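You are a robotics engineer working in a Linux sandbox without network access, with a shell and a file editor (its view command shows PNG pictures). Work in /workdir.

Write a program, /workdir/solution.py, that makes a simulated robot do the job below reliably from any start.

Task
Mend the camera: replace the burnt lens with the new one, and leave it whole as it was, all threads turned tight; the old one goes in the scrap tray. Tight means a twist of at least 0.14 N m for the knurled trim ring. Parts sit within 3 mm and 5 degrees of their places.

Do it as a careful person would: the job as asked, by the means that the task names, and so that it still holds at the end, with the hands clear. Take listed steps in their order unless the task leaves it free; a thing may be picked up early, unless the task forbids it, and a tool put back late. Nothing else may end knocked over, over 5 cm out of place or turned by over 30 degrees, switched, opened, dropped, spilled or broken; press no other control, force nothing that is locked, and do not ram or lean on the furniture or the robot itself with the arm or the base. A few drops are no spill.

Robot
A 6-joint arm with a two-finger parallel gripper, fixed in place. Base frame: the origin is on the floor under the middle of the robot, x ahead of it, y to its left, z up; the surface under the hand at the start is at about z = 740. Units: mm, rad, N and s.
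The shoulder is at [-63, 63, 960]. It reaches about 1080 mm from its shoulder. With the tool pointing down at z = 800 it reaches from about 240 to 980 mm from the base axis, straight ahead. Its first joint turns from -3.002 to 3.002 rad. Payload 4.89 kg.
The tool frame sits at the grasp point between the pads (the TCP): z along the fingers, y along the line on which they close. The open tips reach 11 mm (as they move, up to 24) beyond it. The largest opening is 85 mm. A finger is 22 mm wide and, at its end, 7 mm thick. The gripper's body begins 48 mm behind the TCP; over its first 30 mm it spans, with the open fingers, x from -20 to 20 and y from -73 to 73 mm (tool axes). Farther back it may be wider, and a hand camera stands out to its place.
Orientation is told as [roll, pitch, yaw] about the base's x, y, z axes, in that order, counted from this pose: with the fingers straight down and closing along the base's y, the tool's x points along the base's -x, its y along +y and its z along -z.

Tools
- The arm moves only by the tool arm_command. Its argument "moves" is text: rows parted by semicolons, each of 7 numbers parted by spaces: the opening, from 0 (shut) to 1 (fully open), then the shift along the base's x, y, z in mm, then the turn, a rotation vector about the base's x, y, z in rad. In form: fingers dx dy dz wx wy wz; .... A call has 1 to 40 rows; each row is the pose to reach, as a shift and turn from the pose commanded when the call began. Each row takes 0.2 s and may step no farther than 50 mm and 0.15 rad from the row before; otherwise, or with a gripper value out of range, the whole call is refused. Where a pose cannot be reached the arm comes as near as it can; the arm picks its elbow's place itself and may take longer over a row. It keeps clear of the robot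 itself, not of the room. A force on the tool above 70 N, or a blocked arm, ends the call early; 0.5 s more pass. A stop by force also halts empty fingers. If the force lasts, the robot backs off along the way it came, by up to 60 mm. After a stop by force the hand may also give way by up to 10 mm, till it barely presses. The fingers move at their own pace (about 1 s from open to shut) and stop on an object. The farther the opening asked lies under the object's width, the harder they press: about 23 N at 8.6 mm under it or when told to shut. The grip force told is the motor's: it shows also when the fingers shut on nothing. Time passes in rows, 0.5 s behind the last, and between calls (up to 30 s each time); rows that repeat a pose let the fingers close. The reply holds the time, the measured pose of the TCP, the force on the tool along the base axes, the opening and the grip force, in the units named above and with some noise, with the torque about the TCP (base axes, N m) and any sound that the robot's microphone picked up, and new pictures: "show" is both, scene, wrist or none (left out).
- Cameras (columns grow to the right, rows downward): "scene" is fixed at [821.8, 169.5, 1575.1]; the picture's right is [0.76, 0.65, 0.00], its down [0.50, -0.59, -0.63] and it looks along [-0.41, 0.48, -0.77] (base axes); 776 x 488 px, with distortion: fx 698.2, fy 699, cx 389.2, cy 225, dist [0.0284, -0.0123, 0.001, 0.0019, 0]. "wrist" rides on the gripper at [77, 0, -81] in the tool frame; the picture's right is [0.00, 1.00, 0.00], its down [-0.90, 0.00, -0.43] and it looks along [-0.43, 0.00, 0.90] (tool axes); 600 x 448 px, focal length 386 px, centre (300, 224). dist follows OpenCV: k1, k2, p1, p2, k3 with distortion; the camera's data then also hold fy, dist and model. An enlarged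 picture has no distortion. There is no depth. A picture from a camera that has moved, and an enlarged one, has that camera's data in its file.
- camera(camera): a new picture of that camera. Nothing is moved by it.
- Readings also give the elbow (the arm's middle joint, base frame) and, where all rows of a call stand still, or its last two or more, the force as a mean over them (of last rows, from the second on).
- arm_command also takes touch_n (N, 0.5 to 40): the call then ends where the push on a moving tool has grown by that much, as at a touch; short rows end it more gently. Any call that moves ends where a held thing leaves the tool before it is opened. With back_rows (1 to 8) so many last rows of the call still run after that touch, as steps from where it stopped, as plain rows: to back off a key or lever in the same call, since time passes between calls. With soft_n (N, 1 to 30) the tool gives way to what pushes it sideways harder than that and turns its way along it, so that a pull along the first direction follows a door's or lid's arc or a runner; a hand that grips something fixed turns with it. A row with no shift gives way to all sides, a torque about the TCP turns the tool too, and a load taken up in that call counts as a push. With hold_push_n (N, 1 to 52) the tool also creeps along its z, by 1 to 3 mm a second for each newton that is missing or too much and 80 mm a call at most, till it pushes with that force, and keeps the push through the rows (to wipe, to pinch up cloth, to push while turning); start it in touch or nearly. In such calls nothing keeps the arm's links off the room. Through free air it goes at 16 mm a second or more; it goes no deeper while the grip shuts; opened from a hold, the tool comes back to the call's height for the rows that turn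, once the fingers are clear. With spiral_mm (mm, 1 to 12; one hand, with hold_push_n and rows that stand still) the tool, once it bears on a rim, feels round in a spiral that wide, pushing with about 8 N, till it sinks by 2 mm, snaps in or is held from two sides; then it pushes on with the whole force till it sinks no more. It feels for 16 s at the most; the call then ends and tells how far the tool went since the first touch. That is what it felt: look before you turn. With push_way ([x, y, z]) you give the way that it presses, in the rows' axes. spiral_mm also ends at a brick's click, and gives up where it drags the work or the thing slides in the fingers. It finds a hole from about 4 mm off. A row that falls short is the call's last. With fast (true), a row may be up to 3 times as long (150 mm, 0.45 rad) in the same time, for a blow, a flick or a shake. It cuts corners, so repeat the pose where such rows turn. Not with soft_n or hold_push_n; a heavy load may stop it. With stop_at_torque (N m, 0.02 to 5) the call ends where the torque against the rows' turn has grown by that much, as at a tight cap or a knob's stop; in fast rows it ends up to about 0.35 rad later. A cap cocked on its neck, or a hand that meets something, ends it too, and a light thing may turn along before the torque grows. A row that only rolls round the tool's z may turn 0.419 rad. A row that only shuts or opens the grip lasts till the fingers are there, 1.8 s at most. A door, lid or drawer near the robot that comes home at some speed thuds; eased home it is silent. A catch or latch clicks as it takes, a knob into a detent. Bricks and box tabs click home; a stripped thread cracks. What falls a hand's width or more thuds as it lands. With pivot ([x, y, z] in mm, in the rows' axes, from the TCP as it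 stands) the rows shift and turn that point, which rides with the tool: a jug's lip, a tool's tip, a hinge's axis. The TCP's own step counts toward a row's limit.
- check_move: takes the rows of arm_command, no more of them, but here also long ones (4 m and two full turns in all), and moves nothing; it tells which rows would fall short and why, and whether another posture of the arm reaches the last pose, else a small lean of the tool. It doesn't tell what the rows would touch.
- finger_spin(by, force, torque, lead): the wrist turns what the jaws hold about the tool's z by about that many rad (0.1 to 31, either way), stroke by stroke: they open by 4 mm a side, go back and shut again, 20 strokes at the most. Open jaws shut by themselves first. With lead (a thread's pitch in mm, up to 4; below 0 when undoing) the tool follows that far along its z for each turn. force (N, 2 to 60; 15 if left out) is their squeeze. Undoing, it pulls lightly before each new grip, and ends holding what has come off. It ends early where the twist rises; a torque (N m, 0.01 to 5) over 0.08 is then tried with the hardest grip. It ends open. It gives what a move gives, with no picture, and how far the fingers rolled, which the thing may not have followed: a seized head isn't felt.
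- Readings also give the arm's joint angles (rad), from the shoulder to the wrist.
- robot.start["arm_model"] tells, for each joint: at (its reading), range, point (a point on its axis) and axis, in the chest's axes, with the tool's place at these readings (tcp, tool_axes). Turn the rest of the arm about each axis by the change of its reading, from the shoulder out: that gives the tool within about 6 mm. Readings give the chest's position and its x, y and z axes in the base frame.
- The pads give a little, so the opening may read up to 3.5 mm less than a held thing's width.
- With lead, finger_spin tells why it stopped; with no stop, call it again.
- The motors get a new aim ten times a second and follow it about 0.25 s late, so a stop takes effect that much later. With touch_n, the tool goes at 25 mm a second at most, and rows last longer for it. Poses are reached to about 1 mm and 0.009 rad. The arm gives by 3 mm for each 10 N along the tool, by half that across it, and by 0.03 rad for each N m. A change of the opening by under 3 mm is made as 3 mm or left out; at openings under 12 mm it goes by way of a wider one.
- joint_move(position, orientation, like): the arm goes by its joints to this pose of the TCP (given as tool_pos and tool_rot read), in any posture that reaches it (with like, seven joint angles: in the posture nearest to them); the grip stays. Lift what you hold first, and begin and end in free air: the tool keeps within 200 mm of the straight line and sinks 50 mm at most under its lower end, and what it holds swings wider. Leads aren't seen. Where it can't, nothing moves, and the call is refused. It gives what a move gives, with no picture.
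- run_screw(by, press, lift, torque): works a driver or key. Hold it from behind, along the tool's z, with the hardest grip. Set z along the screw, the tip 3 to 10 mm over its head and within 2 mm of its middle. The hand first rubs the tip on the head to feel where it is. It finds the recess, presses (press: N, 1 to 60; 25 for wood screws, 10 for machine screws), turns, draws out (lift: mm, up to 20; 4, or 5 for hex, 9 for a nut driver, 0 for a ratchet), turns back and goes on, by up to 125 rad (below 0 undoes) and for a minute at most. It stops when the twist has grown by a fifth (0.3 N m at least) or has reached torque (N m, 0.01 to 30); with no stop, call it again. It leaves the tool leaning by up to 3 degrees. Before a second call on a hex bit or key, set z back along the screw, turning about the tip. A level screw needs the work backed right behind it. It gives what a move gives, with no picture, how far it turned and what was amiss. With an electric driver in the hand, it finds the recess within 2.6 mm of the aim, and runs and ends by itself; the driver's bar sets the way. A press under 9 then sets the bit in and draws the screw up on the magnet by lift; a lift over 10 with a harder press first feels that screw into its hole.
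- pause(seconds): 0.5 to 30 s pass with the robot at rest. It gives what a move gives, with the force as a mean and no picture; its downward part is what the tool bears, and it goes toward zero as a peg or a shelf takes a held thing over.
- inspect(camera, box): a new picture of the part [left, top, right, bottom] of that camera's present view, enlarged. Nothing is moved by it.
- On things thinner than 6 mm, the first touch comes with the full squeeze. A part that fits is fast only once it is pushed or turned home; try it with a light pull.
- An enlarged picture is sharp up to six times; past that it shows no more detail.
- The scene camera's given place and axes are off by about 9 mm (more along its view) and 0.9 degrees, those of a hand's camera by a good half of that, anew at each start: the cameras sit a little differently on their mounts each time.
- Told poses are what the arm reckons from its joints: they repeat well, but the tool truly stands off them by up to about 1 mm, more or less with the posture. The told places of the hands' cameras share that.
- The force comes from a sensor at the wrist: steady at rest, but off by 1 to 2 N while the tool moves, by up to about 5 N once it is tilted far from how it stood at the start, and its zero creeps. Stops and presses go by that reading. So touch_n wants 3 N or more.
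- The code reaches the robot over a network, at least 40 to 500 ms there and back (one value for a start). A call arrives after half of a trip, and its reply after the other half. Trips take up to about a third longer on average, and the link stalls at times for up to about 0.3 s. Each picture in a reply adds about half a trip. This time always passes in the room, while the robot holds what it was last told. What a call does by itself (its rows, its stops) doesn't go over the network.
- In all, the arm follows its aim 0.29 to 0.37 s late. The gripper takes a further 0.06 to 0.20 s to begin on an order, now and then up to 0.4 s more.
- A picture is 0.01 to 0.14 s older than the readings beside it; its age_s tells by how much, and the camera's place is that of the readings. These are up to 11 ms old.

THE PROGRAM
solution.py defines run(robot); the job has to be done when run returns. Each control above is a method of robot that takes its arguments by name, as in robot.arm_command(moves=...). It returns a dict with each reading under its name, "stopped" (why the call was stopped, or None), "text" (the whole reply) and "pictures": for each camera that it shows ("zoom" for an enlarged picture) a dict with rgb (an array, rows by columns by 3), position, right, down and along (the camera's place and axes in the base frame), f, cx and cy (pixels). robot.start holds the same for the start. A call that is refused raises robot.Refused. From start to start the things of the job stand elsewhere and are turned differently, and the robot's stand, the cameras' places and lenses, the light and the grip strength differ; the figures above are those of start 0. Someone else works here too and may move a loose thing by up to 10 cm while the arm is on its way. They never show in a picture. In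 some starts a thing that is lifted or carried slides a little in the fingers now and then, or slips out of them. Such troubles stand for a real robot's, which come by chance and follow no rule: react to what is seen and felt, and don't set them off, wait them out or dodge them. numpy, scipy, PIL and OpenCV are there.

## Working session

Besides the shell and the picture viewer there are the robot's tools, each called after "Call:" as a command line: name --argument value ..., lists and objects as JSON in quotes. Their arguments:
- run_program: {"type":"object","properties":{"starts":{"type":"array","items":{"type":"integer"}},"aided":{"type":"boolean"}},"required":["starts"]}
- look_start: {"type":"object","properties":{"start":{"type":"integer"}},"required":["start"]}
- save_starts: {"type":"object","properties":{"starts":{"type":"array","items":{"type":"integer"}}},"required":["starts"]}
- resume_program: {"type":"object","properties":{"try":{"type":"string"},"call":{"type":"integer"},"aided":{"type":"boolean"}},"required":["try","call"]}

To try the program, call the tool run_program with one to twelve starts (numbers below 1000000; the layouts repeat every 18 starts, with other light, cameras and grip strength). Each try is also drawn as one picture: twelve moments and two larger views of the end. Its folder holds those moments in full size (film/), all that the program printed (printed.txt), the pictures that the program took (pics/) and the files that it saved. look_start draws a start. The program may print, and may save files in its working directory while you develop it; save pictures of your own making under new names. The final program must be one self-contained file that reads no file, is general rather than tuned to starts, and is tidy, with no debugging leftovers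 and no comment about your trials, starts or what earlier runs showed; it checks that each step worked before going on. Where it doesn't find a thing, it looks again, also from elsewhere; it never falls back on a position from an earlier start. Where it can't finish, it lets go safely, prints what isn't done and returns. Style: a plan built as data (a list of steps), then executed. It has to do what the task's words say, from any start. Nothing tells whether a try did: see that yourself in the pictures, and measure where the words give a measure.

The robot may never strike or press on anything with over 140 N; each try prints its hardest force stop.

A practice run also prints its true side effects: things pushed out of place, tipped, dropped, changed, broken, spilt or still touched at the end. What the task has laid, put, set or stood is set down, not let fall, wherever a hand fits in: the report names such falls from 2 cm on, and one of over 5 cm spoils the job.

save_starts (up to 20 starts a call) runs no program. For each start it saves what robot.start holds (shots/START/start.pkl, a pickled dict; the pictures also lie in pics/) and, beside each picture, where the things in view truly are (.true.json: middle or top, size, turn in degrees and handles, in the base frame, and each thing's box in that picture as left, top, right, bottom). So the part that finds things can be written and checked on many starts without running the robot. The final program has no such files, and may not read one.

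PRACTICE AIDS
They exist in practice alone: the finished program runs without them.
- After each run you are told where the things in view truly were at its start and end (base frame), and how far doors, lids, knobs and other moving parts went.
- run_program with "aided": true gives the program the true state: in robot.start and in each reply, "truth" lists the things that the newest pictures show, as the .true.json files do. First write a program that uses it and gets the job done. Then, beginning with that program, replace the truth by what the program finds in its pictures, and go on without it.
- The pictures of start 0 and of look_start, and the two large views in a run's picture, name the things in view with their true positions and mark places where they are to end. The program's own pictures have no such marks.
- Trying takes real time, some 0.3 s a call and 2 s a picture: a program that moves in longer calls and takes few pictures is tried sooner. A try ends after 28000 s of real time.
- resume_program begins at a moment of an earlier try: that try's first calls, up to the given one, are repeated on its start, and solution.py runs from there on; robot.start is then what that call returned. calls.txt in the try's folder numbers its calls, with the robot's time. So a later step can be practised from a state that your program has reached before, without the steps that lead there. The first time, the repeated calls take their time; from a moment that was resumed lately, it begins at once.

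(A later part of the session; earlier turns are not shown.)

```bash
cd /workdir && cat build.sh && wc -l src/*.py && cat src/a_vision.py
```

```text
#!/bin/sh
cd /workdir
cat src/a_vision.py src/b_arm.py src/c_job.py > final.py
if [ "$1" = final ]; then cp final.py solution.py; else cat final.py src/z_dev.py > solution.py; fi
python3 -c "import solution" 
  538 src/a_vision.py
  117 src/b_arm.py
  916 src/c_job.py
  135 src/z_dev.py
 1706 total
"""Replaces the burnt lens of a dome camera and puts the camera together again.

Parts are found by fitting their outlines to the edges in the pictures.  The wrist camera is
first calibrated on the camera's base, which is bolted to the bench.  Units: mm, rad, N.
"""
from dataclasses import dataclass
from functools import partial
from itertools import product
from typing import Callable

import cv2
import numpy as np
from scipy import ndimage
from scipy.spatial import cKDTree
from scipy.spatial.transform import Rotation

UP = np.array([0.0, 0.0, 1.0])
FINGERS_DOWN = np.diag([-1.0, 1.0, -1.0])
FULL_OPENING = 85.0
BENCH_HEIGHT = 740.0        # roughly; the bench is felt for its exact height
TIGHTENING_TORQUE = 0.35
THREAD_PITCH = 1.5
TRAY_FLOOR = 4.0
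FALLEN = 0.7                # a part that tilts more than this has fallen over
MOST_LEAN = 1.22            # of the hand, low over the bench, with its camera uppermost
LEAN_TURNS = (-1.2, -0.9, -0.6, 0, 0.6, 0.9, 1.2)   # from straight outward; beyond these the wrist sinks to the bench
SEARCH_PATTERN = [(0, 0), (0, 0), (-0.6, 0), (0.6, 0), (0, 0.6), (0, -0.6), (-1.2, 0), (1.2, 0), (-0.8, 0.8),
                  (0.8, -0.8), (-0.8, -0.8), (0.8, 0.8), (-2, 0), (2, 0)]


# ---------------------------------------------------------------- geometry

def unit(v):
    return v / np.maximum(np.linalg.norm(v, axis=-1, keepdims=True), 1e-9)


def heading(angle):
    return np.array([np.cos(angle), np.sin(angle), 0.0])


def at_height(point, z):
    return np.array([point[0], point[1], z], float)


def apart(a, b):
    """Level distance between points."""
    return np.linalg.norm(np.asarray(a)[..., :2] - np.asarray(b)[..., :2], axis=-1)


def wrap(angle, period=2 * np.pi):
    return (angle + period / 2) % period - period / 2


def grid(radius, pace):
    """Level offsets that fill a square."""
    steps = np.arange(-np.floor(radius / pace), np.floor(radius / pace) + 1) * pace
    return np.array([[x, y, 0.0] for x in steps for y in steps])


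def tip_reach(opening):
    """How far the fingertips stand beyond the TCP at an opening."""
    return float(np.interp(opening, [14, 26, 38, 48, 59, 70, 85], [24.6, 24.1, 23.1, 21.7, 19.5, 16.3, 11.0]))


def finger_boxes(opening):
    """The fingers as boxes in the tool frame, each given by its lowest and highest corner."""
    tip, pad = tip_reach(opening), opening / 2
    finger = np.array([[[-11.5, pad - 0.4, tip - 40], [11.5, pad + 8, tip + 0.7]],
                       [[-12, pad + 4, tip - 52], [12, pad + 18, tip - 12]],
                       [[-20, pad + 5, tip - 62], [20, pad + 36, tip - 36]],
                       [[-22, pad - 2, tip - 72], [22, 75, tip - 50]]])
    return np.vstack([finger, np.sort(finger * [1, -1, 1], axis=1)])


class Pose:
    """A place and a turn.  A part's place is the middle of its underside."""

    def __init__(self, position, turn):
        self.position = np.array(position, float)
        self.turn = np.array(turn, float)

    @staticmethod
    def upright(position, yaw=0.0):
        return Pose(position, Rotation.from_euler("z", yaw).as_matrix())

    def apply(self, points):
        return np.asarray(points) @ self.turn.T + self.position

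    def local(self, points):
        return (np.asarray(points) - self.position) @ self.turn

    def carry(self, other):
        """The pose that `other`, given in this frame, has in the base frame."""
        return Pose(self.apply(other.position), self.turn @ other.turn)

    def relative(self, other):
        return Pose(self.local(other.position), self.turn.T @ other.turn)

    def nudged(self, step):
        return Pose(self.position + step[:3], Rotation.from_rotvec(step[3:]).as_matrix() @ self.turn)

    def shifted(self, shift):
        return Pose(self.position + shift, self.turn)

    def spun(self, angle):
        """Turned about its own axis."""
        return self.carry(Pose.upright(np.zeros(3), angle))

    def spun_like(self, other, period):
        """Of the turns that look alike (all of them if the period is 0), the nearest to another pose's."""
        spin = self.relative(other).yaw
        return self.spun(spin - wrap(spin, period) if period else spin)

    @property
    def axis(self):
        return self.turn[:, 2]

    @property
    def yaw(self):
        return float(np.arctan2(self.turn[1, 0] - self.turn[0, 1], self.turn[0, 0] + self.turn[1, 1]))

    @property
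    def tilt(self):
        return float(np.arccos(np.clip(self.turn[2, 2], -1, 1)))


def tool_pose(position, angles):
    return Pose(position, Rotation.from_euler("xyz", angles).as_matrix() @ FINGERS_DOWN)


class View:
    """A picture and its camera.  `fix` corrects the told pose: a shift and a turn in camera axes."""

    def __init__(self, picture, fix=np.zeros(6)):
        self.rgb = np.asarray(picture["rgb"], np.float32)
        self.blurs = {}
        self.covered = np.zeros(self.rgb.shape[:2], np.uint8)
        axes = np.array([picture[k] for k in ("right", "down", "along")], float)
        self.told = Pose(picture["position"], Rotation.from_matrix(axes.T).as_matrix())
        self.focal = np.array([picture["f"], picture.get("fy", picture["f"])], float)
        self.centre = np.array([picture["cx"], picture["cy"]], float) - 0.5
        self.dist = np.array(picture.get("dist", np.zeros(5)), float)
        self.correct(fix)

    def correct(self, fix):
        self.camera = self.told.carry(Pose(fix[:3], Rotation.from_rotvec(fix[3:]).as_matrix()))
        self.eye = self.camera.position

    def project(self, points):
        local = self.camera.local(points)
        xy = local[..., :2] / np.maximum(local[..., 2:], 1.0)
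        if self.dist.any():
            k1, k2, p1, p2, k3 = self.dist
            x, y = xy[..., 0], xy[..., 1]
            r = np.minimum(x * x + y * y, 1.5)
            gain = 1 + r * (k1 + r * (k2 + r * k3))
            xy = np.stack([x * gain + 2 * p1 * x * y + p2 * (r + 2 * x * x),
                           y * gain + p1 * (r + 2 * y * y) + 2 * p2 * x * y], -1)
        return xy * self.focal + self.centre

    def scale(self, point):
        """Pixels for each mm at a point."""
        return self.focal[0] / max(self.camera.local(point)[2], 1.0)

    def box(self, point, radius):
        """The part of the frame that is to be enlarged to show a point's surroundings."""
        size = np.array(self.rgb.shape[1::-1])
        half = size * np.clip(radius * self.scale(point) / size[1], 1 / 12, 1 / 2)
        middle = np.clip(self.project(point), half, size - half)
        return [int(value) for value in (*(middle - half), *(middle + half))]

    def cover(self, corners, margin=0.0):
        """Notes that a convex body hides what is behind it."""
        if margin:
            corners = (corners[:, None] + circle(margin, 8)[0]).reshape(-1, 3)
        hull = cv2.convexHull(np.clip(self.project(corners), -5000, 5000).round().astype(np.int32))
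        cv2.fillConvexPoly(self.covered, hull, 1)

    def cover_fingers(self, tool, opening, margin=0.0):
        for box in finger_boxes(opening) + [[-margin], [margin]]:
            self.cover(tool.apply(list(product(*box.T))))

    def shows(self, uv):
        """Whether picture points lie in the frame and are not hidden."""
        size = np.array(self.rgb.shape[1::-1])
        cell = np.clip(uv.round(), 0, size - 1).astype(int)
        return ((uv >= 2) & (uv <= size - 3)).all(-1) & (self.covered[cell[..., 1], cell[..., 0]] == 0)

    def blurred(self, sigma):
        sigma = round(sigma, 1)
        if sigma not in self.blurs:
            self.blurs[sigma] = cv2.GaussianBlur(self.rgb, (0, 0), sigma)
        return self.blurs[sigma]


def sample(image, uv):
    """An image's values at a table (rows by columns by 2) of picture points."""
    return cv2.remap(image, uv.astype(np.float32), None, cv2.INTER_LINEAR, borderMode=cv2.BORDER_REPLICATE)


# ---------------------------------------------------------------- outlines
# An outline is a function of the eye's place in the part's frame.  It gives a row for each edge
# point in view: its place, the edge's direction, the direction away from the part's face, and how
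# that face's colour differs from what lies beyond.

PLACE, ALONG, AWAY, SHADE = (slice(k, k + 3) for k in (0, 3, 6, 9))
ANY, LIGHTER, DARKER = np.zeros(3), np.full(3, 1 / 3), np.full(3, -1 / 3)
BLUER, GREENER, REDDER = np.array([-1.0, 0, 1]), np.array([-1.0, 1, 0]), np.array([1.0, -1, 0])


def edge(points, along, away, shade):
    return np.hstack([np.broadcast_to(v, points.shape) for v in (points, along, away, shade)])


def circle(radius, count):
    """Points round a circle, with its direction and its normal at each."""
    angle = (np.arange(count) + 0.5) * 2 * np.pi / count
    normal = np.stack([np.cos(angle), np.sin(angle), 0 * angle], 1)
    return radius * normal, np.cross(UP, normal), normal


def rectangle(half_x, half_y, count, span=0.85):
    steps = np.tile(np.linspace(-span, span, count), 4)[:, None]
    normal = np.repeat([[1.0, 0, 0], [0, 1, 0], [-1, 0, 0], [0, -1, 0]], count, 0)
    along = np.cross(UP, normal)
    return (normal + steps * along) * [half_x, half_y, 0], along, normal


def knurl(radius, depth, teeth=20):
    corners = circle(1.0, 2 * teeth)[0] * (radius + depth * (-1.0) ** np.arange(2 * teeth))[:, None]
    sides = np.roll(corners, -1, 0) - corners
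    along = unit(np.vstack([sides, sides]))
    return np.vstack([corners + 0.28 * sides, corners + 0.72 * sides]), along, np.cross(along, UP)


def inward(curve):
    return curve[0], curve[1], -curve[2]


def rim(curve, height, shade):
    return edge(curve[0] + height * UP, curve[1], curve[2], shade)


def wall(eye, curve, low, high, shade, bevel=0.0):
    """Silhouette of a wall along the part's axis: the far end where it faces the eye, else the near."""
    foot, along, normal = curve
    at_low = (((eye - foot) * normal).sum(1) > 0) == (eye[2] > (low + high) / 2)
    points = foot + np.where(at_low, low, high)[:, None] * UP
    corner = normal + np.where(at_low, -1, 1)[:, None] * UP
    graze = unit(np.cross(along, points - eye))
    graze *= np.sign((graze * corner).sum(1))[:, None]
    return edge(points + bevel * (graze - corner), along, graze, shade)


def flanks(eye, radius, low, high, shade, count=4):
    """The two straight silhouette lines of a cylinder."""
    spread = np.arccos(min(1.0, radius / max(np.hypot(*eye[:2]), 1e-6)))
    normal = np.repeat([heading(np.arctan2(eye[1], eye[0]) + s) for s in (-spread, spread)], count, 0)
    rows = edge(radius * normal + np.tile(np.linspace(low, high, count), 2)[:, None] * UP, UP, normal, shade)
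    return rows if spread > 0.3 else rows[:0]


def sight_radius(rows, eye, height):
    """How far from the axis the lines of sight to the points cross a height (inf if they don't)."""
    points = rows[:, PLACE]
    share = (height - points[:, 2]) / (eye[2] - points[:, 2] + 1e-9)
    crossing = points + share[:, None] * (eye - points)
    return np.where(share > -1e-6, np.hypot(crossing[:, 0], crossing[:, 1]), np.inf)


def beside(rows, eye, radius, low, high):
    """The points that a cylinder on the axis does not hide."""
    nearest = np.min([sight_radius(rows, eye, z) for z in np.linspace(low, high, 8)], 0)
    return rows[nearest > radius]


def base_outline(eye, closed=True):
    plate = beside(wall(eye, rectangle(50, 45, 20), 0, 8, DARKER, bevel=3), eye, 34.5, 8, 25)
    rows = np.vstack([plate, wall(eye, circle(33, 96), 8, 25, LIGHTER)])
    if closed:
        return beside(beside(rows, eye, 31, 27, 41), eye, 24.5, 41, 66)
    socket = np.vstack([wall(eye, rectangle(15, 15, 10), 26, 29.6, DARKER),
                        wall(eye, inward(rectangle(12.5, 12.5, 10)), 26, 28.2, DARKER)])
    return np.vstack([beside(rows, eye, 26.5, 25.5, 32), rim(inward(circle(22, 64)), 31.7, LIGHTER),
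                      socket[sight_radius(socket, eye, 31.7) < 21]])


def lens_outline(eye, board_shade, sunk=0.2):
    """The lowest `sunk` mm of the board are hidden in the socket."""
    board = wall(eye, rectangle(12, 12, 16, span=0.94), sunk, 5.5, board_shade)
    corners = np.array([[x, y, z] for x in (-12, 12) for y in (-12, 12) for z in (1.2, 2.5, 3.8)])
    facing = (eye - corners)[:, :2] * corners[:, :2] > 0
    corners = edge(corners, UP, corners * [1, 1, 0], board_shade)[facing[:, 0] != facing[:, 1]]
    rows = beside(np.vstack([board, corners[corners[:, 2] > sunk]]), eye, 7.6, 6, 23.7)
    barrel = [flanks(eye, 6.9, 10, 21, DARKER, count=6)]
    if eye[2] > 50:
        barrel.append(rim(circle(6.05, 32), 23.7, ANY))
    else:
        tip = wall(eye, circle(6.5, 32), 6, 23.7, DARKER)
        barrel.append(tip[tip[:, 2] > 20])
    barrel = np.vstack(barrel)
    return np.vstack([rows, barrel[sight_radius(barrel, eye, 5.5) > 14]])


def lamp_outline(eye):
    bore = wall(eye, inward(circle(7.8, 32)), -0.4, 7.7, DARKER)
    rows = [wall(eye, circle(18.85, 72), -0.4, 7.7, DARKER), bore[sight_radius(bore, eye, 7.7 * (eye[2] > 4)) < 8.1]]
    if eye[2] > 20:
        foot, along, normal = circle(2.1, 6)
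        lamps = [14.5 * heading(angle) for angle in np.arange(12) * np.pi / 6]
        rows += [wall(eye, (lamp + foot, along, normal), 7.7, 8.95, REDDER) for lamp in lamps]
    return np.vstack(rows)


def cap_outline(eye, count=64):
    """The silhouette of the dome's round top."""
    centre, radius = 15.8 * UP, 23.3
    sight = unit(eye - centre)
    across = unit(np.cross(sight, UP + [1e-6, 0, 0]))
    spokes = circle(1.0, count)[0] @ np.array([across, np.cross(sight, across), sight])
    share = radius / np.linalg.norm(eye - centre)
    normal = share * sight + np.sqrt(1 - share ** 2) * spokes
    return edge(centre + radius * normal, np.cross(sight, spokes), normal, ANY)[normal[:, 2] > 0.25]


def dome_outline(eye, squeeze=np.zeros(3)):
    """The far side shows through the dome.  `squeeze` is the share and way by which it is pressed oval."""
    oval = np.eye(3) - np.outer(squeeze, unit(squeeze))
    eye = np.linalg.solve(oval, eye)

    def facing(rows):
        return unit(rows[:, :2]) @ unit(eye[:2])

    flange = wall(eye, circle(25.27, 96), 0, 2.2, BLUER)
    root = rim(inward(circle(23.5, 64)), 2, BLUER)
    bore = rim(inward(circle(20.3, 64)), 0, BLUER)
    rows = np.vstack([flange[np.abs(facing(flange) + 0.3) > 0.4], root[facing(root) > 0.45],
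                      bore[facing(bore) < -0.4], cap_outline(eye)])
    if eye[2] < 0:
        rows = np.vstack([flange, bore, cap_outline(eye), flanks(eye, 23.3, 6, 16, ANY)])
        rows[:, SHADE] = ANY
    rows[:, PLACE] = rows[:, PLACE] @ oval
    return rows


def trim_outline(eye, mounted=False):
    outer = knurl(28.92, 0.59)
    near, far, bore = (13.9, 0, knurl(23.6, 0.48)) if eye[2] > 7 else (0, 13.9, knurl(25.5, 0.52))
    facing = unit(outer[0])[:, :2] @ unit(eye[:2]) > 0.15 + 28.92 / max(np.hypot(*eye[:2]), 1e-6)
    rows = np.vstack([rim(outer, near, ANY), rim(outer, far, ANY)[facing], rim(inward(bore), near, ANY)])
    return beside(rows, eye, 23.0, 14.5, 38) if mounted else rows


def tray_outline(eye):
    return wall(eye, rectangle(59.5, 54.5, 20, span=0.8), 3, 25, REDDER)


def has_board(green, view, pose):
    """Tells the lenses apart by the colour of their boards."""
    trace = Trace(view, partial(lens_outline, board_shade=ANY), pose)
    board = (trace.uv - trace.normal * trace.scale)[trace.points[:, 2] < 6]
    colour = np.median(sample(view.blurred(0.8), board[None])[0], 0) if len(board) else np.zeros(3)
    return green == (colour[1] > 1.12 * colour[0])


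def has_lamps_on_top(view, pose):
    """Tells the two faces of the lamp ring apart."""
    top_shows = pose.local(view.eye)[2] > 4
    face = view.project(pose.apply(circle(14.5, 48)[0] + 8.5 * top_shows * UP))
    red, green, _ = sample(view.blurred(0.8), face[None])[0].T + 10
    return top_shows == (np.percentile(red / green, 80) > 1.35)


# ---------------------------------------------------------------- fitting

def contrast(step, shade):
    """Edge strength from a relative colour step; the first axis runs over edge points."""
    known = shade.any(1)[:, None]
    return np.where(known, np.einsum("nmc,nc->nm", step, shade), np.sqrt((step ** 2).mean(-1)))


def emphases(normals, pose):
    """Rows of weights for an outline's points; a fit is as good as its worst row.

    The long straight edges of a thing on its side would fit in many places, so each direction gets a row.
    """
    if pose.tilt < FALLEN:
        return np.ones((1, len(normals)))
    return (circle(1.0, 12)[0][:6, :2] @ normals.T) ** 4


class Trace:
    """An outline laid over a view at some pose."""

    def __init__(self, view, outline, pose, only_shown=True):
        rows = outline(pose.local(view.eye))
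        uv = view.project(pose.apply(rows[:, PLACE]))
        along, away = (view.project(pose.apply(rows[:, PLACE] + 0.1 * rows[:, k])) - uv for k in (ALONG, AWAY))
        normal = unit(along)[:, ::-1] * [1, -1]
        normal *= np.sign((normal * away).sum(1))[:, None]
        keep = view.shows(uv) | (not only_shown)
        self.view, self.pose, self.scale = view, pose, view.scale(pose.position)
        self.points, self.shade = rows[keep, PLACE], rows[keep, SHADE]
        self.uv, self.along, self.normal = uv[keep], unit(along)[keep], normal[keep]

    def seek(self, reach):
        """Finds the strongest edge within `reach` mm across each point."""
        span = int(max(3, np.ceil(reach * self.scale)))
        offsets = np.arange(-span - 2, span + 3.0)
        line = self.uv[:, None] + offsets[:, None] * self.normal[:, None]
        colours = sum(sample(self.view.blurred(0.8), line + side * self.along[:, None]) for side in (-2, 0, 2)) / 3
        colours /= colours.mean(1, keepdims=True) + 15
        slope = contrast(colours[:, :-2] - colours[:, 2:], self.shade)
        peak = (slope[:, 1:-1] >= slope[:, :-2]) & (slope[:, 1:-1] >= slope[:, 2:])
        merit = np.sqrt(np.maximum(slope[:, 1:-1], 0)) * peak * np.exp(-0.5 * (offsets[2:-2] / span) ** 2)
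        best = merit.argmax(1) + 1
        before, top, after = (slope[np.arange(len(best)), best + k] for k in (-1, 0, 1))
        shift = np.clip(0.5 * (after - before) / np.maximum(2 * top - before - after, 1e-6), -1, 1)
        self.found = self.uv + (offsets[best + 1] + shift)[:, None] * self.normal
        self.weight = np.clip(top / 0.05, 0, 1) * (merit.max(1) > 0)
        return self

    def misses(self, pose):
        """Distance in mm from each point, at a pose, to the edge found for it."""
        return ((self.view.project(pose.apply(self.points)) - self.found) * self.normal).sum(1) / self.scale

    def scores(self, shifts, slack):
        """How well the outline lies on edges after each of some shifts, to within `slack` mm."""
        every = slice(None, None, 1 + len(self.points) // 90)
        uv = self.view.project(self.pose.apply(self.points[every])[:, None] + shifts)
        gap = max(1.2, slack * self.scale)
        image = self.view.blurred(max(0.8, round(gap) / 2))
        inner, outer = (sample(image, uv + side * gap * self.normal[every, None]) for side in (-1, 1))
        strength = np.tanh(contrast((inner - outer) / ((inner + outer) / 2 + 15), self.shade[every]) / 0.15)
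        shown, rows = self.view.shows(uv), emphases(self.normal[every], self.pose)
        return (rows @ (strength * shown) / np.maximum(rows @ shown, 0.6 * rows.sum(1, keepdims=True))).min(0)


def traces_of(views, outline, pose):
    """The outline in each of the views that show enough of it."""
    return [trace for trace in (Trace(view, outline, pose) for view in views) if len(trace.uv) >= 20]


def solve(residuals, count, softness, rounds=4):
    """Robust least squares; `residuals(x)` gives the misses, their weights and the prior terms."""
    x = np.zeros(count)
    for _ in range(rounds):
        misses, weights, priors = residuals(x)
        weights = np.concatenate([weights / np.sqrt(1 + (misses / softness) ** 2), np.ones(len(priors))])
        value = np.concatenate([misses, priors])
        slopes = [(np.concatenate(residuals(x + step)[::2]) - value) / 1e-4 for step in np.eye(count) * 1e-4]
        x -= np.linalg.lstsq(np.array(slopes).T * weights[:, None], value * weights, rcond=None)[0]
    return x


def agreement(views, outline, pose):
    """The share of an outline that lies on the strongest edge near it."""
    hits, normals = [np.zeros(10)], [circle(1.0, 10)[0][:, :2]]
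    for trace in traces_of(views, outline, pose):
        trace.seek(max(1.2, 4 / trace.scale))
        hits.append(trace.weight * (np.abs(trace.misses(pose)) < max(0.3, 1 / trace.scale)))
        normals.append(trace.normal)
    rows = emphases(np.vstack(normals), pose)
    return float((rows @ np.concatenate(hits) / rows.sum(1)).min())


def fit(views, outline, pose, freedom, reaches=(2.0, 1.2, 0.7, 0.4)):
    """Pulls a pose onto the pictures' edges.  Each row of `freedom` is a likely shift and turn."""
    amounts = np.zeros(len(freedom))
    for reach in reaches:
        traces = [trace.seek(reach) for trace in traces_of(views, outline, pose.nudged(amounts @ freedom))]
        if not traces:
            return pose, 0.0
        weights = np.concatenate([trace.weight for trace in traces])

        def residuals(x):
            moved = pose.nudged((amounts + x) @ freedom)
            return np.concatenate([trace.misses(moved) for trace in traces]), weights, 0.3 * (amounts + x)

        amounts = amounts + solve(residuals, len(freedom), max(0.25 * reach, 0.4 / traces[0].scale), 3)
    pose = pose.nudged(amounts @ freedom)
    return pose, agreement(views, outline, pose)


def best_fit(views, outline, guesses, freedom, reaches=(2.0, 1.2, 0.7, 0.4)):
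    return max((fit(views, outline, guess, freedom, reaches) for guess in guesses), key=lambda found: found[1])


def match(view, outline, poses, shifts, slack, count=1, spacing=6.0):
    """The best few of all the poses moved by all the shifts, as (score, pose), no two close together."""
    found = []
    for pose in poses:
        scores = Trace(view, outline, pose, only_shown=False).scores(shifts, slack)
        found.append((float(scores.max()), pose.shifted(shifts[scores.argmax()])))
    best = []
    for score, pose in sorted(found, key=lambda item: -item[0]):
        if all(np.linalg.norm(pose.position - other.position) >= spacing for _, other in best):
            best.append((score, pose))
            if len(best) == count:
                break
    return best


def sweep(view, outline, rests, centre, radius, pace, count):
    """Likely poses of a thing round a point; `rests` are the ways in which it may lie at the origin."""
    cells = centre + grid(radius + 20, 40)
    cells = cells[apart(cells, centre) < radius + 25]
    margin = np.array([-30, -30]), np.array(view.rgb.shape[1::-1]) + 30
    cells = cells[((view.project(cells) > margin[0]) & (view.project(cells) < margin[1])).all(1)]
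    poses = [rest.shifted(cell) for cell in cells for rest in rests]
    return match(view, outline, poses, grid(20, pace), 0.6 * pace, count, spacing=15)


LEVEL = np.diag([3, 3, 0.3, 0.002, 0.002, 0.15])      # a thing that stands at a known height
LOOSE = np.diag([3, 3, 5, 0.1, 0.1, 0.15])


def calibrate(sightings, base, fix, reaches=(1.0, 1.0, 0.6, 0.5)):
    """Finds the camera's fix and the base's place from views of the base: (view, outline, rough pose)."""
    scale = np.array([1, 1, 1, 0.01, 0.01, 0.01])
    for reach in reaches:
        traces = [Trace(view, outline, rough or base).seek(reach) for view, outline, rough in sightings]
        weights = np.concatenate([trace.weight for trace in traces])

        def stepped(x):
            return fix + x[:6] * scale, base.nudged(np.array([x[6], x[7], 0, 0, 0, x[8]]) * scale)

        def residuals(x):
            new_fix, new_base = stepped(x)
            for trace in traces:
                trace.view.correct(new_fix)
            return np.concatenate([t.misses(new_base) for t in traces]), weights, new_fix / scale * 0.05

        step = solve(residuals, 9, 0.25 * reach, 8)
        residuals(step)
        fix, base = stepped(step)
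        sightings = [(view, outline, None) for view, outline, _ in sightings]
    return fix, base, [agreement([view], outline, base) for view, outline, _ in sightings]
```

```bash
cd /workdir && cat src/b_arm.py
```

```text
# ---------------------------------------------------------------- the arm

class Trouble(Exception):
    """A step has not worked out and is to be tried afresh."""


class Arm:
    """Moves to poses in the base frame.  `aim` is the commanded roll, pitch and unwrapped yaw."""

    def __init__(self, robot):
        self.robot = robot
        self.opening = FULL_OPENING
        self.gripping = False
        self.note(robot.start)
        self.take_aim()

    def note(self, reply):
        self.reply, self.gap = reply, float(reply["opening"])
        self.position = np.array(reply["tool_pos"], float)
        self.tool = tool_pose(self.position, reply["tool_rot"])

    def take_aim(self):
        joints = self.reply["joint angles"]
        wound = joints[0] - joints[-1]
        self.aim = np.array(self.reply["tool_rot"], float)
        self.aim[2] = wound + wrap(self.aim[2] - wound)

    def row(self, shift, turn):
        rotation = Rotation.from_euler("xyz", self.aim + turn) * Rotation.from_euler("xyz", self.aim).inv()
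        return " ".join(f"{value:.4f}" for value in (self.opening / FULL_OPENING, *shift, *rotation.as_rotvec()))

    def follow(self, path, touch=None):
        """Runs through some (shift, turn) and rests at the last.  Tells whether a touch has stopped the tool."""
        moves = ";".join(self.row(*step) for step in path + path[-1:])
        self.note(self.robot.arm_command(moves=moves, **({"touch_n": touch} if touch else {})))
        stop, turn = self.reply["stopped"], path[-1][1]
        self.aim = self.aim + turn
        fell_short = np.abs(wrap(self.aim - self.reply["tool_rot"])).max() > 0.04
        if fell_short or (stop and np.abs(turn).max() > 0.01):
            self.take_aim()
        if self.gripping and not self.holds():
            raise Trouble("the part has slipped out of the fingers")
        if stop and "as was asked" not in stop:
            raise Trouble(stop)
        return bool(stop)

    def move(self, position=None, aim=None, pace=35.0, touch=None):
        """Goes in a straight line, `pace` mm a row.  Tells whether the tool was stopped by a touch."""
        while True:
            shift = np.zeros(3) if position is None else position - self.position
            turn = np.zeros(3) if aim is None else aim - self.aim
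            count = int(np.ceil(max(1, np.linalg.norm(shift) / pace, np.abs(turn).sum() / 0.14)))
            shares = np.arange(1, min(count, 20 if turn.any() else 38) + 1) / count
            touched = self.follow([(share * shift, share * turn) for share in shares], touch)
            if touched or len(shares) == count:
                return touched

    def holds(self):
        return self.gap > 5 and self.reply["grip_force"] > 2

    def go(self, position=None, aim=None, pace=35.0, touch=None):
        """A move through free air."""
        if self.move(position, aim, pace, touch):
            raise Trouble("the hand has touched something on its way")

    def settle(self, position, tolerance):
        """Brings the tool right over a point, with little hops: at rest the joints don't follow small changes."""
        for _ in range(7):
            miss = apart(position, self.position)
            if miss < tolerance:
                return
            shift = at_height(position - self.position, 0) * min(0.5 + miss / 8, 1, 30 / miss)
            self.follow([(shift + rise * UP, np.zeros(3)) for rise in (3, 2, 1, 0)], touch=8)

    def lower(self, position, pace, touch, leg=100.0, back=UP):
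        """Feels its way down a line, steering back to it after each leg.  Tells whether it touched."""
        distance = (self.position - position) @ back
        stops = np.linspace(distance, 0, int(np.ceil(max(1, distance / leg))) + 1)[1:]
        return any(self.move(position + left * back, pace=pace, touch=touch) for left in stops)

    def set_fingers(self, opening):
        self.opening, self.gripping = opening, False
        self.move()

    def spin(self, **options):
        self.note(self.robot.finger_spin(**options))
        self.take_aim()
        return self.reply["stopped"] or ""

    def reaches(self, position, aim):
        reply = self.robot.check_move(moves=self.row(position - self.position, aim - self.aim))
        return "would fall short" not in reply["text"]


class WristCamera:
    """Takes views that are corrected by the calibration and leave out what the fingers hide."""

    def __init__(self, arm):
        self.arm, self.fix = arm, np.zeros(6)
        self.blank = View(arm.robot.camera(camera="wrist")["pictures"]["wrist"])
        self.mount = arm.tool.relative(self.blank.told)

    def view(self, picture, margin):
        view = View(picture, self.fix)
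        view.cover_fingers(self.arm.tool, self.arm.gap, margin)
        return view

    def wide(self, margin=3.0):
        return self.view(self.arm.robot.camera(camera="wrist")["pictures"]["wrist"], margin)

    def close_up(self, point, radius, margin=0.0):
        self.blank.told = self.arm.tool.carry(self.mount)
        self.blank.correct(self.fix)
        reply = self.arm.robot.inspect(camera="wrist", box=self.blank.box(point, radius))
        return self.view(reply["pictures"]["zoom"], margin)
```

```bash
cd /workdir && sed -n 1,420p src/c_job.py
```

```text
# ---------------------------------------------------------------- the things on the bench

def discs(*sizes):
    """Points that fill level discs, each given by its radius and height."""
    filled = [np.vstack([grid(radius, 6), circle(radius, 24)[0]]) + height * UP for radius, height in sizes]
    return np.vstack([points[apart(points, UP) < size[0] + 0.1] for points, size in zip(filled, sizes)])


def slab(half_x, half_y, height):
    return grid(1.0, 0.125) * [half_x, half_y, 0] + height * UP


BASE_TOP = np.vstack([slab(50, 45, 8), slab(76, 14, 8), discs((33, 25), (25, 31.7))])
BASE_RESTS = [Pose.upright(np.zeros(3), yaw) for yaw in np.radians([0, 30, 60])]


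@dataclass(eq=False)
class Thing:
    name: str
    outline: Callable
    top: np.ndarray         # points that bound it from above
    period: float           # the turn after which it looks the same, 0 if it is round
    steps: int              # how many turns within a period are tried when looking for it
    falls: tuple = ()       # tilts at which it may come to lie when it has fallen over
    sure: float = 0.6       # the share of its outline that has to lie on edges
    coloured_right: Callable = lambda view, pose: True
    pose: Pose = None       # where it was last seen

    @property
    def radius(self):
        return float(apart(self.top, UP).max())

    @property
    def height(self):
        return float(self.top[:, 2].max())

    @property
    def yaws(self):
        return np.arange(self.steps) * self.period / self.steps

    def middle(self, pose):
        return pose.apply(self.height / 2 * UP)

    def corners(self, pose):
        return pose.apply(np.vstack([self.top, self.top * [1, 1, 0]]))

    def rests(self, tilts):
        """The ways in which it may lie at some tilts on level ground at the origin."""
        poses = [Pose(np.zeros(3), Rotation.from_euler("yz", [tilt, yaw]).as_matrix()) for tilt in tilts
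                 for yaw in (self.yaws if abs(np.sin(tilt)) < 0.1 else np.arange(24) * np.pi / 12)]
        return [pose.shifted(-at_height(self.middle(pose), self.corners(pose)[:, 2].min())) for pose in poses]


@dataclass(eq=False)
class Part(Thing):
    mounted_outline: Callable = None
    width: float = 0.0          # between the pads
    slack: float = 0.0          # how much wider the fingers open to go round it
    squeeze: float = 10.0       # how far under its width the fingers are told to go
    grip_height: float = 0.0    # of the TCP over its underside
    waist: float = 0.0          # where along its axis it is gripped when it has fallen over
    flange: float = 0.0         # how much wider it is for that grip
    lean_back: float = 0.4      # of the hand for that grip
    seat: float = 0.0           # height of its underside over the bench when it is in place
    thread: float = 0.0         # how much higher it rests before it is screwed on
    entry: float = 0.0          # height at which it may first meet what it goes on
    guided: float = 0.0         # from this far over its rest it slides home by itself
    guide: "Part" = None        # the part that it goes over
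    home: Pose = None           # how it sat in the camera

    def width_at(self, pose):
        return self.width + self.flange * (pose.tilt > FALLEN)

    def opening_at(self, pose):
        return self.width_at(pose) + self.slack

    def clear_of(self, pose, tool):
        """The place to which the tool has to draw back for its fingertips to be clear of the part."""
        return tool.apply((tool.local(self.corners(pose))[:, 2].min() - 32) * UP)


def lens(name, green):
    return Part(name, partial(lens_outline, board_shade=GREENER if green else ANY),
                np.vstack([slab(12, 12, 5.5), discs((7, 24))]), np.pi / 2, 6, (1.83, np.pi),
                coloured_right=partial(has_board, green),
                mounted_outline=partial(lens_outline, board_shade=GREENER if green else REDDER, sunk=4),
                width=14, slack=16, squeeze=14, grip_height=33, waist=10.5, flange=10, lean_back=0.28,
                seat=26, entry=32, guided=1.3)


def fit_base(view, outline, guess, yaws):
    """Fits the base to a view that may not be calibrated yet."""
    poses = [Pose.upright(guess.position + rise * UP, yaw) for yaw in yaws for rise in (-10, 0, 10)]
    guesses = [pose for _, pose in match(view, outline, poses, grid(24, 2), 1.5, count=3, spacing=0)]
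    return best_fit([view], outline, guesses, np.diag([3, 3, 8, 0.01, 0.01, 0.1]), (4, 2.5, 1.5, 0.8))


def fit_level(view, thing, guess, radius):
    """Fits a thing that stands upright at a known height, within `radius` of a guess."""
    poses = [guess.spun(turn) for turn in np.unique(np.linspace(0, thing.period, 3 * thing.steps, endpoint=False))]
    guesses = match(view, thing.outline, poses, grid(radius, 1.2), 0.8, count=3, spacing=0)
    return best_fit([view], thing.outline, [pose for _, pose in guesses], LEVEL)


def fit_askew(view, thing, guess, radius):
    """Fits a thing that may lie higher than guessed, or lean on something."""
    towards = (view.eye - guess.position) / (view.eye - guess.position)[2]
    tilts = [np.zeros(3), *circle(0.22, 6)[0], *circle(0.45, 10)[0]]
    poses = [guess.spun(yaw).nudged(np.array([*rise * towards, *tilt]))
             for yaw in thing.yaws for tilt in tilts for rise in (-5, 0, 6, 13, 22)]
    guesses = match(view, thing.outline, poses, grid(radius, 1.6), 1.0, count=10, spacing=0)
    return best_fit([view], thing.outline, [guess] + [pose for _, pose in guesses], LOOSE)


def fit_fallen(view, thing, place, radius):
    """Fits a thing that lies on its side or its head, within `radius` of a place."""
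    poses = [rest.shifted(place) for rest in thing.rests(thing.falls)]
    guesses = match(view, thing.outline, poses, grid(radius, 1.6), 1.0, count=24, spacing=0)
    found = [(poses[0], 0.0)]
    for rough in [pose for _, pose in guesses if thing.coloured_right(view, pose)][:8]:
        _, guess = match(view, thing.outline, [rough.spun(yaw) for yaw in thing.yaws], grid(0.8, 0.8), 0.6)[0]
        arm = guess.position - thing.middle(guess)
        turns = [[*np.cross(turn, arm), *turn] for turn in 0.1 * np.eye(3)]
        found.append(fit([view], thing.outline, guess, np.vstack([np.diag([3, 3, 1, 0, 0, 0])[:3], turns])))
    return max(found, key=lambda item: item[1])


class BenchMap:
    """Which places round the camera were seen to be bare bench."""

    CELL = 3.0

    def __init__(self, centre):
        cells = centre + grid(420, self.CELL)
        self.cells = cells.reshape(int(np.sqrt(len(cells))), -1, 3)
        self.range = apart(self.cells, centre)
        self.seen = np.zeros(self.range.shape, bool)
        self.plain = self.seen.copy()
        self.tint = None

    def read(self, view):
        """The places that a view shows, and those of them that are smooth and of the bench's tint."""
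        light = np.log(view.blurred(1.5) + 8)
        uv = view.project(self.cells)
        shown = view.shows(uv)
        steep = ndimage.maximum_filter(np.hypot(*np.gradient(light, axis=(0, 1))).max(-1), 3)
        smooth = shown & (sample(steep, uv) < 0.03)
        tint = sample(light[..., ::2] - light[..., 1:2], uv)
        if self.tint is None:
            self.tint = np.median(tint[smooth & (self.range < 220)], 0)
        return shown, smooth & (np.linalg.norm(tint - self.tint, axis=-1) < 0.17)

    def add(self, view):
        shown, plain = self.read(view)
        self.seen |= shown
        self.plain |= plain

    def strike_out(self, view, spot, radius):
        """Takes in what has come to stand near a spot.  Tells whether there was anything."""
        shown, plain = self.read(view)
        taken = ndimage.binary_opening(shown & ~plain) & (apart(self.cells, spot) < radius)
        self.plain &= ~taken
        return taken.any()

    def newcomers(self, view):
        """Where a view shows something on the bare bench that was not there before, the largest first."""
        shown, plain = self.read(view)
        was_free = ndimage.binary_erosion(self.plain | ~self.seen, iterations=2)
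        labels, count = ndimage.label(ndimage.binary_opening(shown & ~plain & was_free))
        patches = sorted((labels == label + 1 for label in range(count)), key=np.sum, reverse=True)
        return [self.cells[patch].mean(0) for patch in patches if 15 < patch.sum() < 900
                and plain[ndimage.binary_dilation(patch, iterations=3) & ~patch].mean() > 0.3]

    def clutter(self):
        """Places taken by things that are no part of the job."""
        return self.cells[::2, ::2][ndimage.binary_opening(self.seen & ~self.plain)[::2, ::2]]

    def room(self):
        """For each place, its distance from all that is not the bare bench round the camera."""
        labels = ndimage.label(ndimage.binary_opening(self.plain, iterations=3))[0]
        bench = np.isin(labels, labels[self.range < 110]) & (labels > 0)
        return ndimage.distance_transform_edt(np.pad(bench, 1))[1:-1, 1:-1] * self.CELL


def clearance(tool, opening, points):
    """How near the hand comes to any of the points on its way in; below zero if it meets one."""
    boxes = np.vstack([finger_boxes(opening), [[[-45, -75, 0], [45, 75, -48]], [[40, -30, 0], [105, 30, -60]]]])
    boxes[:, 0, 2] = -400
    local = tool.local(points)[:, None]
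    beyond = np.maximum(boxes[:, 0] - local, local - boxes[:, 1])
    distance = np.linalg.norm(np.maximum(beyond, 0), axis=-1) + np.minimum(beyond.max(-1), 0)
    return float(distance.min(initial=100.0))


def fingertips(tool, opening):
    return tool.apply([[x, y, tip_reach(opening)] for x in (-11, 11) for y in (-opening / 2 - 7, opening / 2 + 7)])


def leaning(axis, most=np.pi):
    """The least turn that brings the vertical onto an axis, or towards it by `most` rad."""
    hinge = np.cross(UP, axis)
    return Rotation.from_rotvec(unit(hinge) * min(most, np.arctan2(np.linalg.norm(hinge), axis[2]))).as_matrix()


# ---------------------------------------------------------------- the job

class Job:
    def __init__(self, robot):
        self.robot = robot
        self.arm = Arm(robot)
        self.camera = WristCamera(self.arm)
        self.base = self.bench = self.held = self.grip = None
        self.home_yaw = 0.0
        self.sightings = []
        self.trim = Part("trim ring", trim_outline, discs((29.5, 13.9)), np.pi / 10, 4, (np.pi / 2, np.pi),
                         mounted_outline=partial(trim_outline, mounted=True),
                         width=58.5, slack=13.5, grip_height=20.5, waist=8,
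                         seat=26.6, thread=2.9, entry=45, guided=6)
        self.dome = Part("dome", dome_outline, discs((25.3, 2), (23.3, 17), (20.5, 27), (14, 35), (5, 39.5)),
                         0.0, 1, (1.7, 2.05, 2.4, 2.78, np.pi), sure=0.42,
                         mounted_outline=partial(cap_outline, count=160),
                         width=46, slack=19, squeeze=3, grip_height=28, waist=7, flange=4, lean_back=0.8,
                         seat=32, entry=42, guided=4)
        self.lamp = Part("lamp ring", lamp_outline, discs((19, 7.7), (16.5, 9)), np.pi / 6, 4, (np.pi / 2, np.pi),
                         coloured_right=has_lamps_on_top, mounted_outline=lamp_outline,
                         width=37.5, slack=14.5, grip_height=24, waist=6, seat=32, entry=50, guided=10)
        self.old_lens, self.new_lens = lens("burnt lens", green=False), lens("new lens", green=True)
        self.trim.guide, self.dome.guide, self.lamp.guide = self.dome, self.lamp, self.new_lens
        self.tray = Thing("scrap tray", tray_outline, rectangle(60, 55, 20, span=1)[0] + 26 * UP, np.pi, 12, sure=0.4)
        self.things = [self.trim, self.dome, self.lamp, self.old_lens, self.new_lens, self.tray]

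    # ------------------------------------------------------------ getting about

    @property
    def bench_height(self):
        return self.base.position[2]

    def upright(self, turn=0.0, lean=0.0):
        """The aim with the fingers down, the hand turned from its usual yaw and leaning so that its camera rises."""
        return np.array([0, lean, self.home_yaw + turn])

    def aim_of(self, tool):
        aim = Rotation.from_matrix(tool.turn @ FINGERS_DOWN).as_euler("xyz")
        aim[2] = self.home_yaw + wrap(aim[2] - self.home_yaw)
        return aim

    def standing(self):
        return [thing for thing in self.things if thing.pose and thing is not self.held]

    def obstacles(self, but=None):
        return np.vstack([self.base.apply(BASE_TOP)]
                         + [thing.corners(thing.pose) for thing in self.standing() if thing is not but])

    def travel(self, point, aim, lowest=0.0):
        """Goes over a point, clear of all that may stand on the way and with the TCP not below `lowest`."""
        here, points = self.arm.position, self.obstacles()
        way = (point - here)[:2]
        share = np.clip((points - here)[:, :2] @ way / max(way @ way, 1e-6), 0, 1)
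        near = points[apart(points, here[:2] + share[:, None] * way) < 80]
        loose = [thing.height for thing in self.standing() if apart(thing.pose.position, self.base.position) > 5]
        hang = max(25.0, self.held.corners(self.grip)[:, 2].max()) if self.held else 25.0
        height = near[:, 2].max(initial=self.bench_height + max(loose + [26])) + 9 + hang
        if here[2] < height - 2:
            self.arm.go(at_height(here, height), pace=15)
        if abs(self.arm.aim[1]) > 0.6:
            self.arm.go(aim=np.array([0, 0, self.arm.aim[2]]))
        self.arm.go(at_height(point, max(height, lowest)), aim, pace=20 if self.held else 40)

    def stand_back(self, point, back, height, side=0.0):
        """Takes the hand to where its camera overlooks a point."""
        ahead = heading(self.home_yaw)
        station = at_height(point - back * ahead + side * np.cross(UP, ahead), self.bench_height + height)
        for _ in range(8):
            if self.arm.reaches(station, self.upright()):
                break
            station -= 25 * unit(at_height(station, 0))
        self.travel(station, self.upright(), station[2])

    def grips_from_above(self, part, pose):
        """The ways to grip a part along its axis, each as the pose of the tool and a cost."""
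        axis = pose.axis if pose.tilt > 0.05 else UP
        for turn, extra in product(np.radians(np.arange(-90, 91, 15)), (0, 2, 4)):
            hand = leaning(axis) @ tool_pose(UP, self.upright(turn)).turn
            yield Pose(pose.position + (part.grip_height + extra) * axis, hand), abs(turn) + 1.5 * extra

    def grips_across(self, part, pose):
        """The ways to grip a fallen part.  The best lean back and have its top on the camera's side."""
        width, ground = part.width_at(pose), max(self.bench_height, part.corners(pose)[:, 2].min())
        on_head = pose.tilt > 2.9
        way = pose.turn[:, 0] if on_head else -pose.axis
        facing = np.arctan2(way[1], way[0]) - self.home_yaw
        turns = wrap(facing + np.arange(0, 2 * np.pi - 0.1, part.period or 0.3) * on_head)
        aims = [(turn, lean, abs(turn) + 8 * (lean == 0)) for turn in set(turns) for lean in (-part.lean_back, 0)
                if abs(turn) < 2.6]
        for (turn, lean, cost), extra in product(aims + [(wrap(facing + np.pi), 0, 30)], (0, 3, 6, 9)):
            tool = tool_pose(pose.apply(part.waist * UP), self.upright(turn, lean))
            tool = tool.shifted((8 - tip_reach(width)) * tool.axis)
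            rise = max(0, ground + 1 - fingertips(tool, width)[:, 2].min()) + extra
            yield tool.shifted(rise * UP), cost + 1.5 * extra

    def roomiest(self, part, width, choices):
        """Of some (pose of the tool, cost) at a part, the pose in reach that leaves most room for the hand."""
        choices, openings = list(choices), (width, width + part.slack)
        known, clutter = (points[apart(points, choices[0][0].position) < 350]
                          for points in (self.obstacles(but=part), self.bench.clutter()))
        tall_clutter = np.vstack([clutter[::3] + 80 * UP, clutter[::3] + 200 * UP])

        def merit(choice):
            tool, cost = choice
            room, low_room, high_room = (min(clearance(tool, opening, points) for opening in openings)
                                         for points in (known, clutter + 7 * UP, tall_clutter))
            ground = fingertips(tool, width)[:, 2].min() - self.bench_height
            return (min(room, 10) + 0.3 * min(low_room, 10) + 0.05 * np.clip(high_room, 0, 20) - cost
                    + 10 * min(room, 0) + 2 * min(low_room, 0) + 10 * min(ground, 0))

        for tool, _ in sorted(choices, key=merit, reverse=True):
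            if tool.axis[2] < -0.99 or self.arm.reaches(tool.position, self.aim_of(tool)):
                return tool
        raise Trouble(f"the hand cannot be brought to lean with the {part.name}")

    def best_hand(self, part, pose):
        grips = self.grips_across if pose.tilt > FALLEN else self.grips_from_above
        return self.roomiest(part, part.width_at(pose), grips(part, pose))

    # ------------------------------------------------------------ the camera's base and the bench

    def find_camera(self):
        scene = View(self.robot.camera(camera="scene")["pictures"]["scene"])
        guesses = sweep(scene, base_outline, BASE_RESTS, BENCH_HEIGHT * UP, 1050, pace=4, count=3)
        places = [pose.position for score, pose in guesses if score > 0.65]
        start = np.arctan2(self.arm.position[1], self.arm.position[0])
        places += [at_height(800 * heading(start + turn), BENCH_HEIGHT) for turn in (0, -0.4, 0.4, -0.8)]
        for place in places:
            self.base, self.home_yaw = Pose.upright(place), np.arctan2(place[1], place[0])
            self.stand_back(place, 90, 190)
            for _, guess in sweep(self.camera.wide(), base_outline, BASE_RESTS, place, 200, pace=4, count=2):
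                view = self.camera.close_up(guess.position, 90, margin=8)
                pose, quality = fit_base(view, base_outline, guess, np.radians(np.arange(-90, 90, 7.5)))
                if quality > 0.5:
                    self.base = Pose.upright(at_height(pose.position, BENCH_HEIGHT), pose.yaw)
                    self.home_yaw = np.arctan2(pose.position[1], pose.position[0])
                    self.sightings = [(view, base_outline, pose)]
                    self.assume_whole()
                    return
        raise Trouble("the camera is not to be seen")

    def assume_whole(self):
        for part in (self.trim, self.dome, self.lamp, self.old_lens):
            part.pose = self.base.shifted(part.seat * UP)

    def sight_base(self, outline, stations):
        """Adds views of the base from some stations (shift, turn) and calibrates the camera anew."""
        for shift, turn in stations:
            self.arm.go(self.base.position + shift, self.upright(turn))
            view = self.camera.close_up(self.base.position + 15 * UP, 75, margin=6)
            pose, quality = fit_base(view, outline, self.base, [self.base.yaw])
            if quality > 0.4:
                self.sightings.append((view, outline, pose))
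        self.camera.fix, self.base, qualities = calibrate(self.sightings, self.base, self.camera.fix)
        self.sightings = [(view, outline, None) for view, outline, _ in self.sightings]
        if len(qualities) < 4 or np.median(qualities) < 0.45:
            raise Trouble("the views of the base do not agree")

    def calibrate_camera(self):
        ahead = heading(self.home_yaw)
        side, high = np.cross(UP, ahead), 100 * UP
        self.travel(self.base.position - 50 * ahead, self.upright(), self.bench_height + 110)
        self.sight_base(base_outline, [(high - 30 * ahead + 45 * side, 0), (high - 30 * ahead - 45 * side, 0),
                                       (high, -np.pi / 2), (high, np.pi / 2), (high, 0)])
        self.assume_whole()

    def measure_socket(self):
        self.arm.set_fingers(60)
        self.travel(self.base.position, self.upright())
        self.sight_base(partial(base_outline, closed=False),
                        [(70 * UP, -np.pi / 2), (70 * UP, np.pi / 2), (90 * UP, 0), (60 * UP, 0)])
        self.new_lens.home = self.lamp.home = self.base

    def overlook(self, *more):
        """Wide views of the whole workplace, one at a time."""
        for back, side in ((90, 0), (200, -140), (280, 0), (200, 140), *more):
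            self.stand_back(self.base.position, back, 210, side)
            yield self.look_round()

    def survey(self):
        views = []
        for view in self.overlook():
            views.append(view)
            for thing in (self.tray, self.new_lens):
                thing.pose = thing.pose or self.verify(thing, self.spot(thing, view, self.base.position, 320))
        for thing in (self.tray, self.new_lens):
            if not thing.pose:
                self.search(thing)
        self.bench = BenchMap(self.base.position)
        for view in views:
            self.bench.add(self.mask(view, self.things, BASE_TOP, margin=7))

    def feel_bench(self):
        self.arm.set_fingers(30)
        spot = self.free_spot(25)
        if not self.arm.lower(spot + (tip_reach(30) + 6) * UP, pace=3, touch=5):
            if not self.arm.lower(spot + (tip_reach(30) - 12) * UP, pace=0.8, touch=3.5):
                raise Trouble("the bench is not where it seemed to be")
        rise = self.arm.position[2] - tip_reach(self.arm.gap) - self.bench_height
        self.arm.go(self.arm.position + 20 * UP)
        self.base = self.base.shifted(rise * UP)
        self.camera.fix[:3] -= rise * self.camera.mount.turn[2]
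        for thing in self.things:
            thing.pose = thing.pose.shifted(rise * UP)

    def free_spot(self, radius):
        """Takes the hand over bare bench with room for a part and the fingers, and gives that spot."""
        for _ in range(6):
            cells, room = self.bench.cells.reshape(-1, 3), self.bench.room().ravel()
            cells, room = cells[room > radius + 10][::5], room[room > radius + 10][::5]
            room = np.minimum(room, cKDTree(self.obstacles()[:, :2]).query(cells[:, :2])[0])
            outward = apart(cells, UP) - apart(self.base.position, UP)
            cost = (apart(cells, self.base.position) + np.maximum(outward + 50, 0)
```

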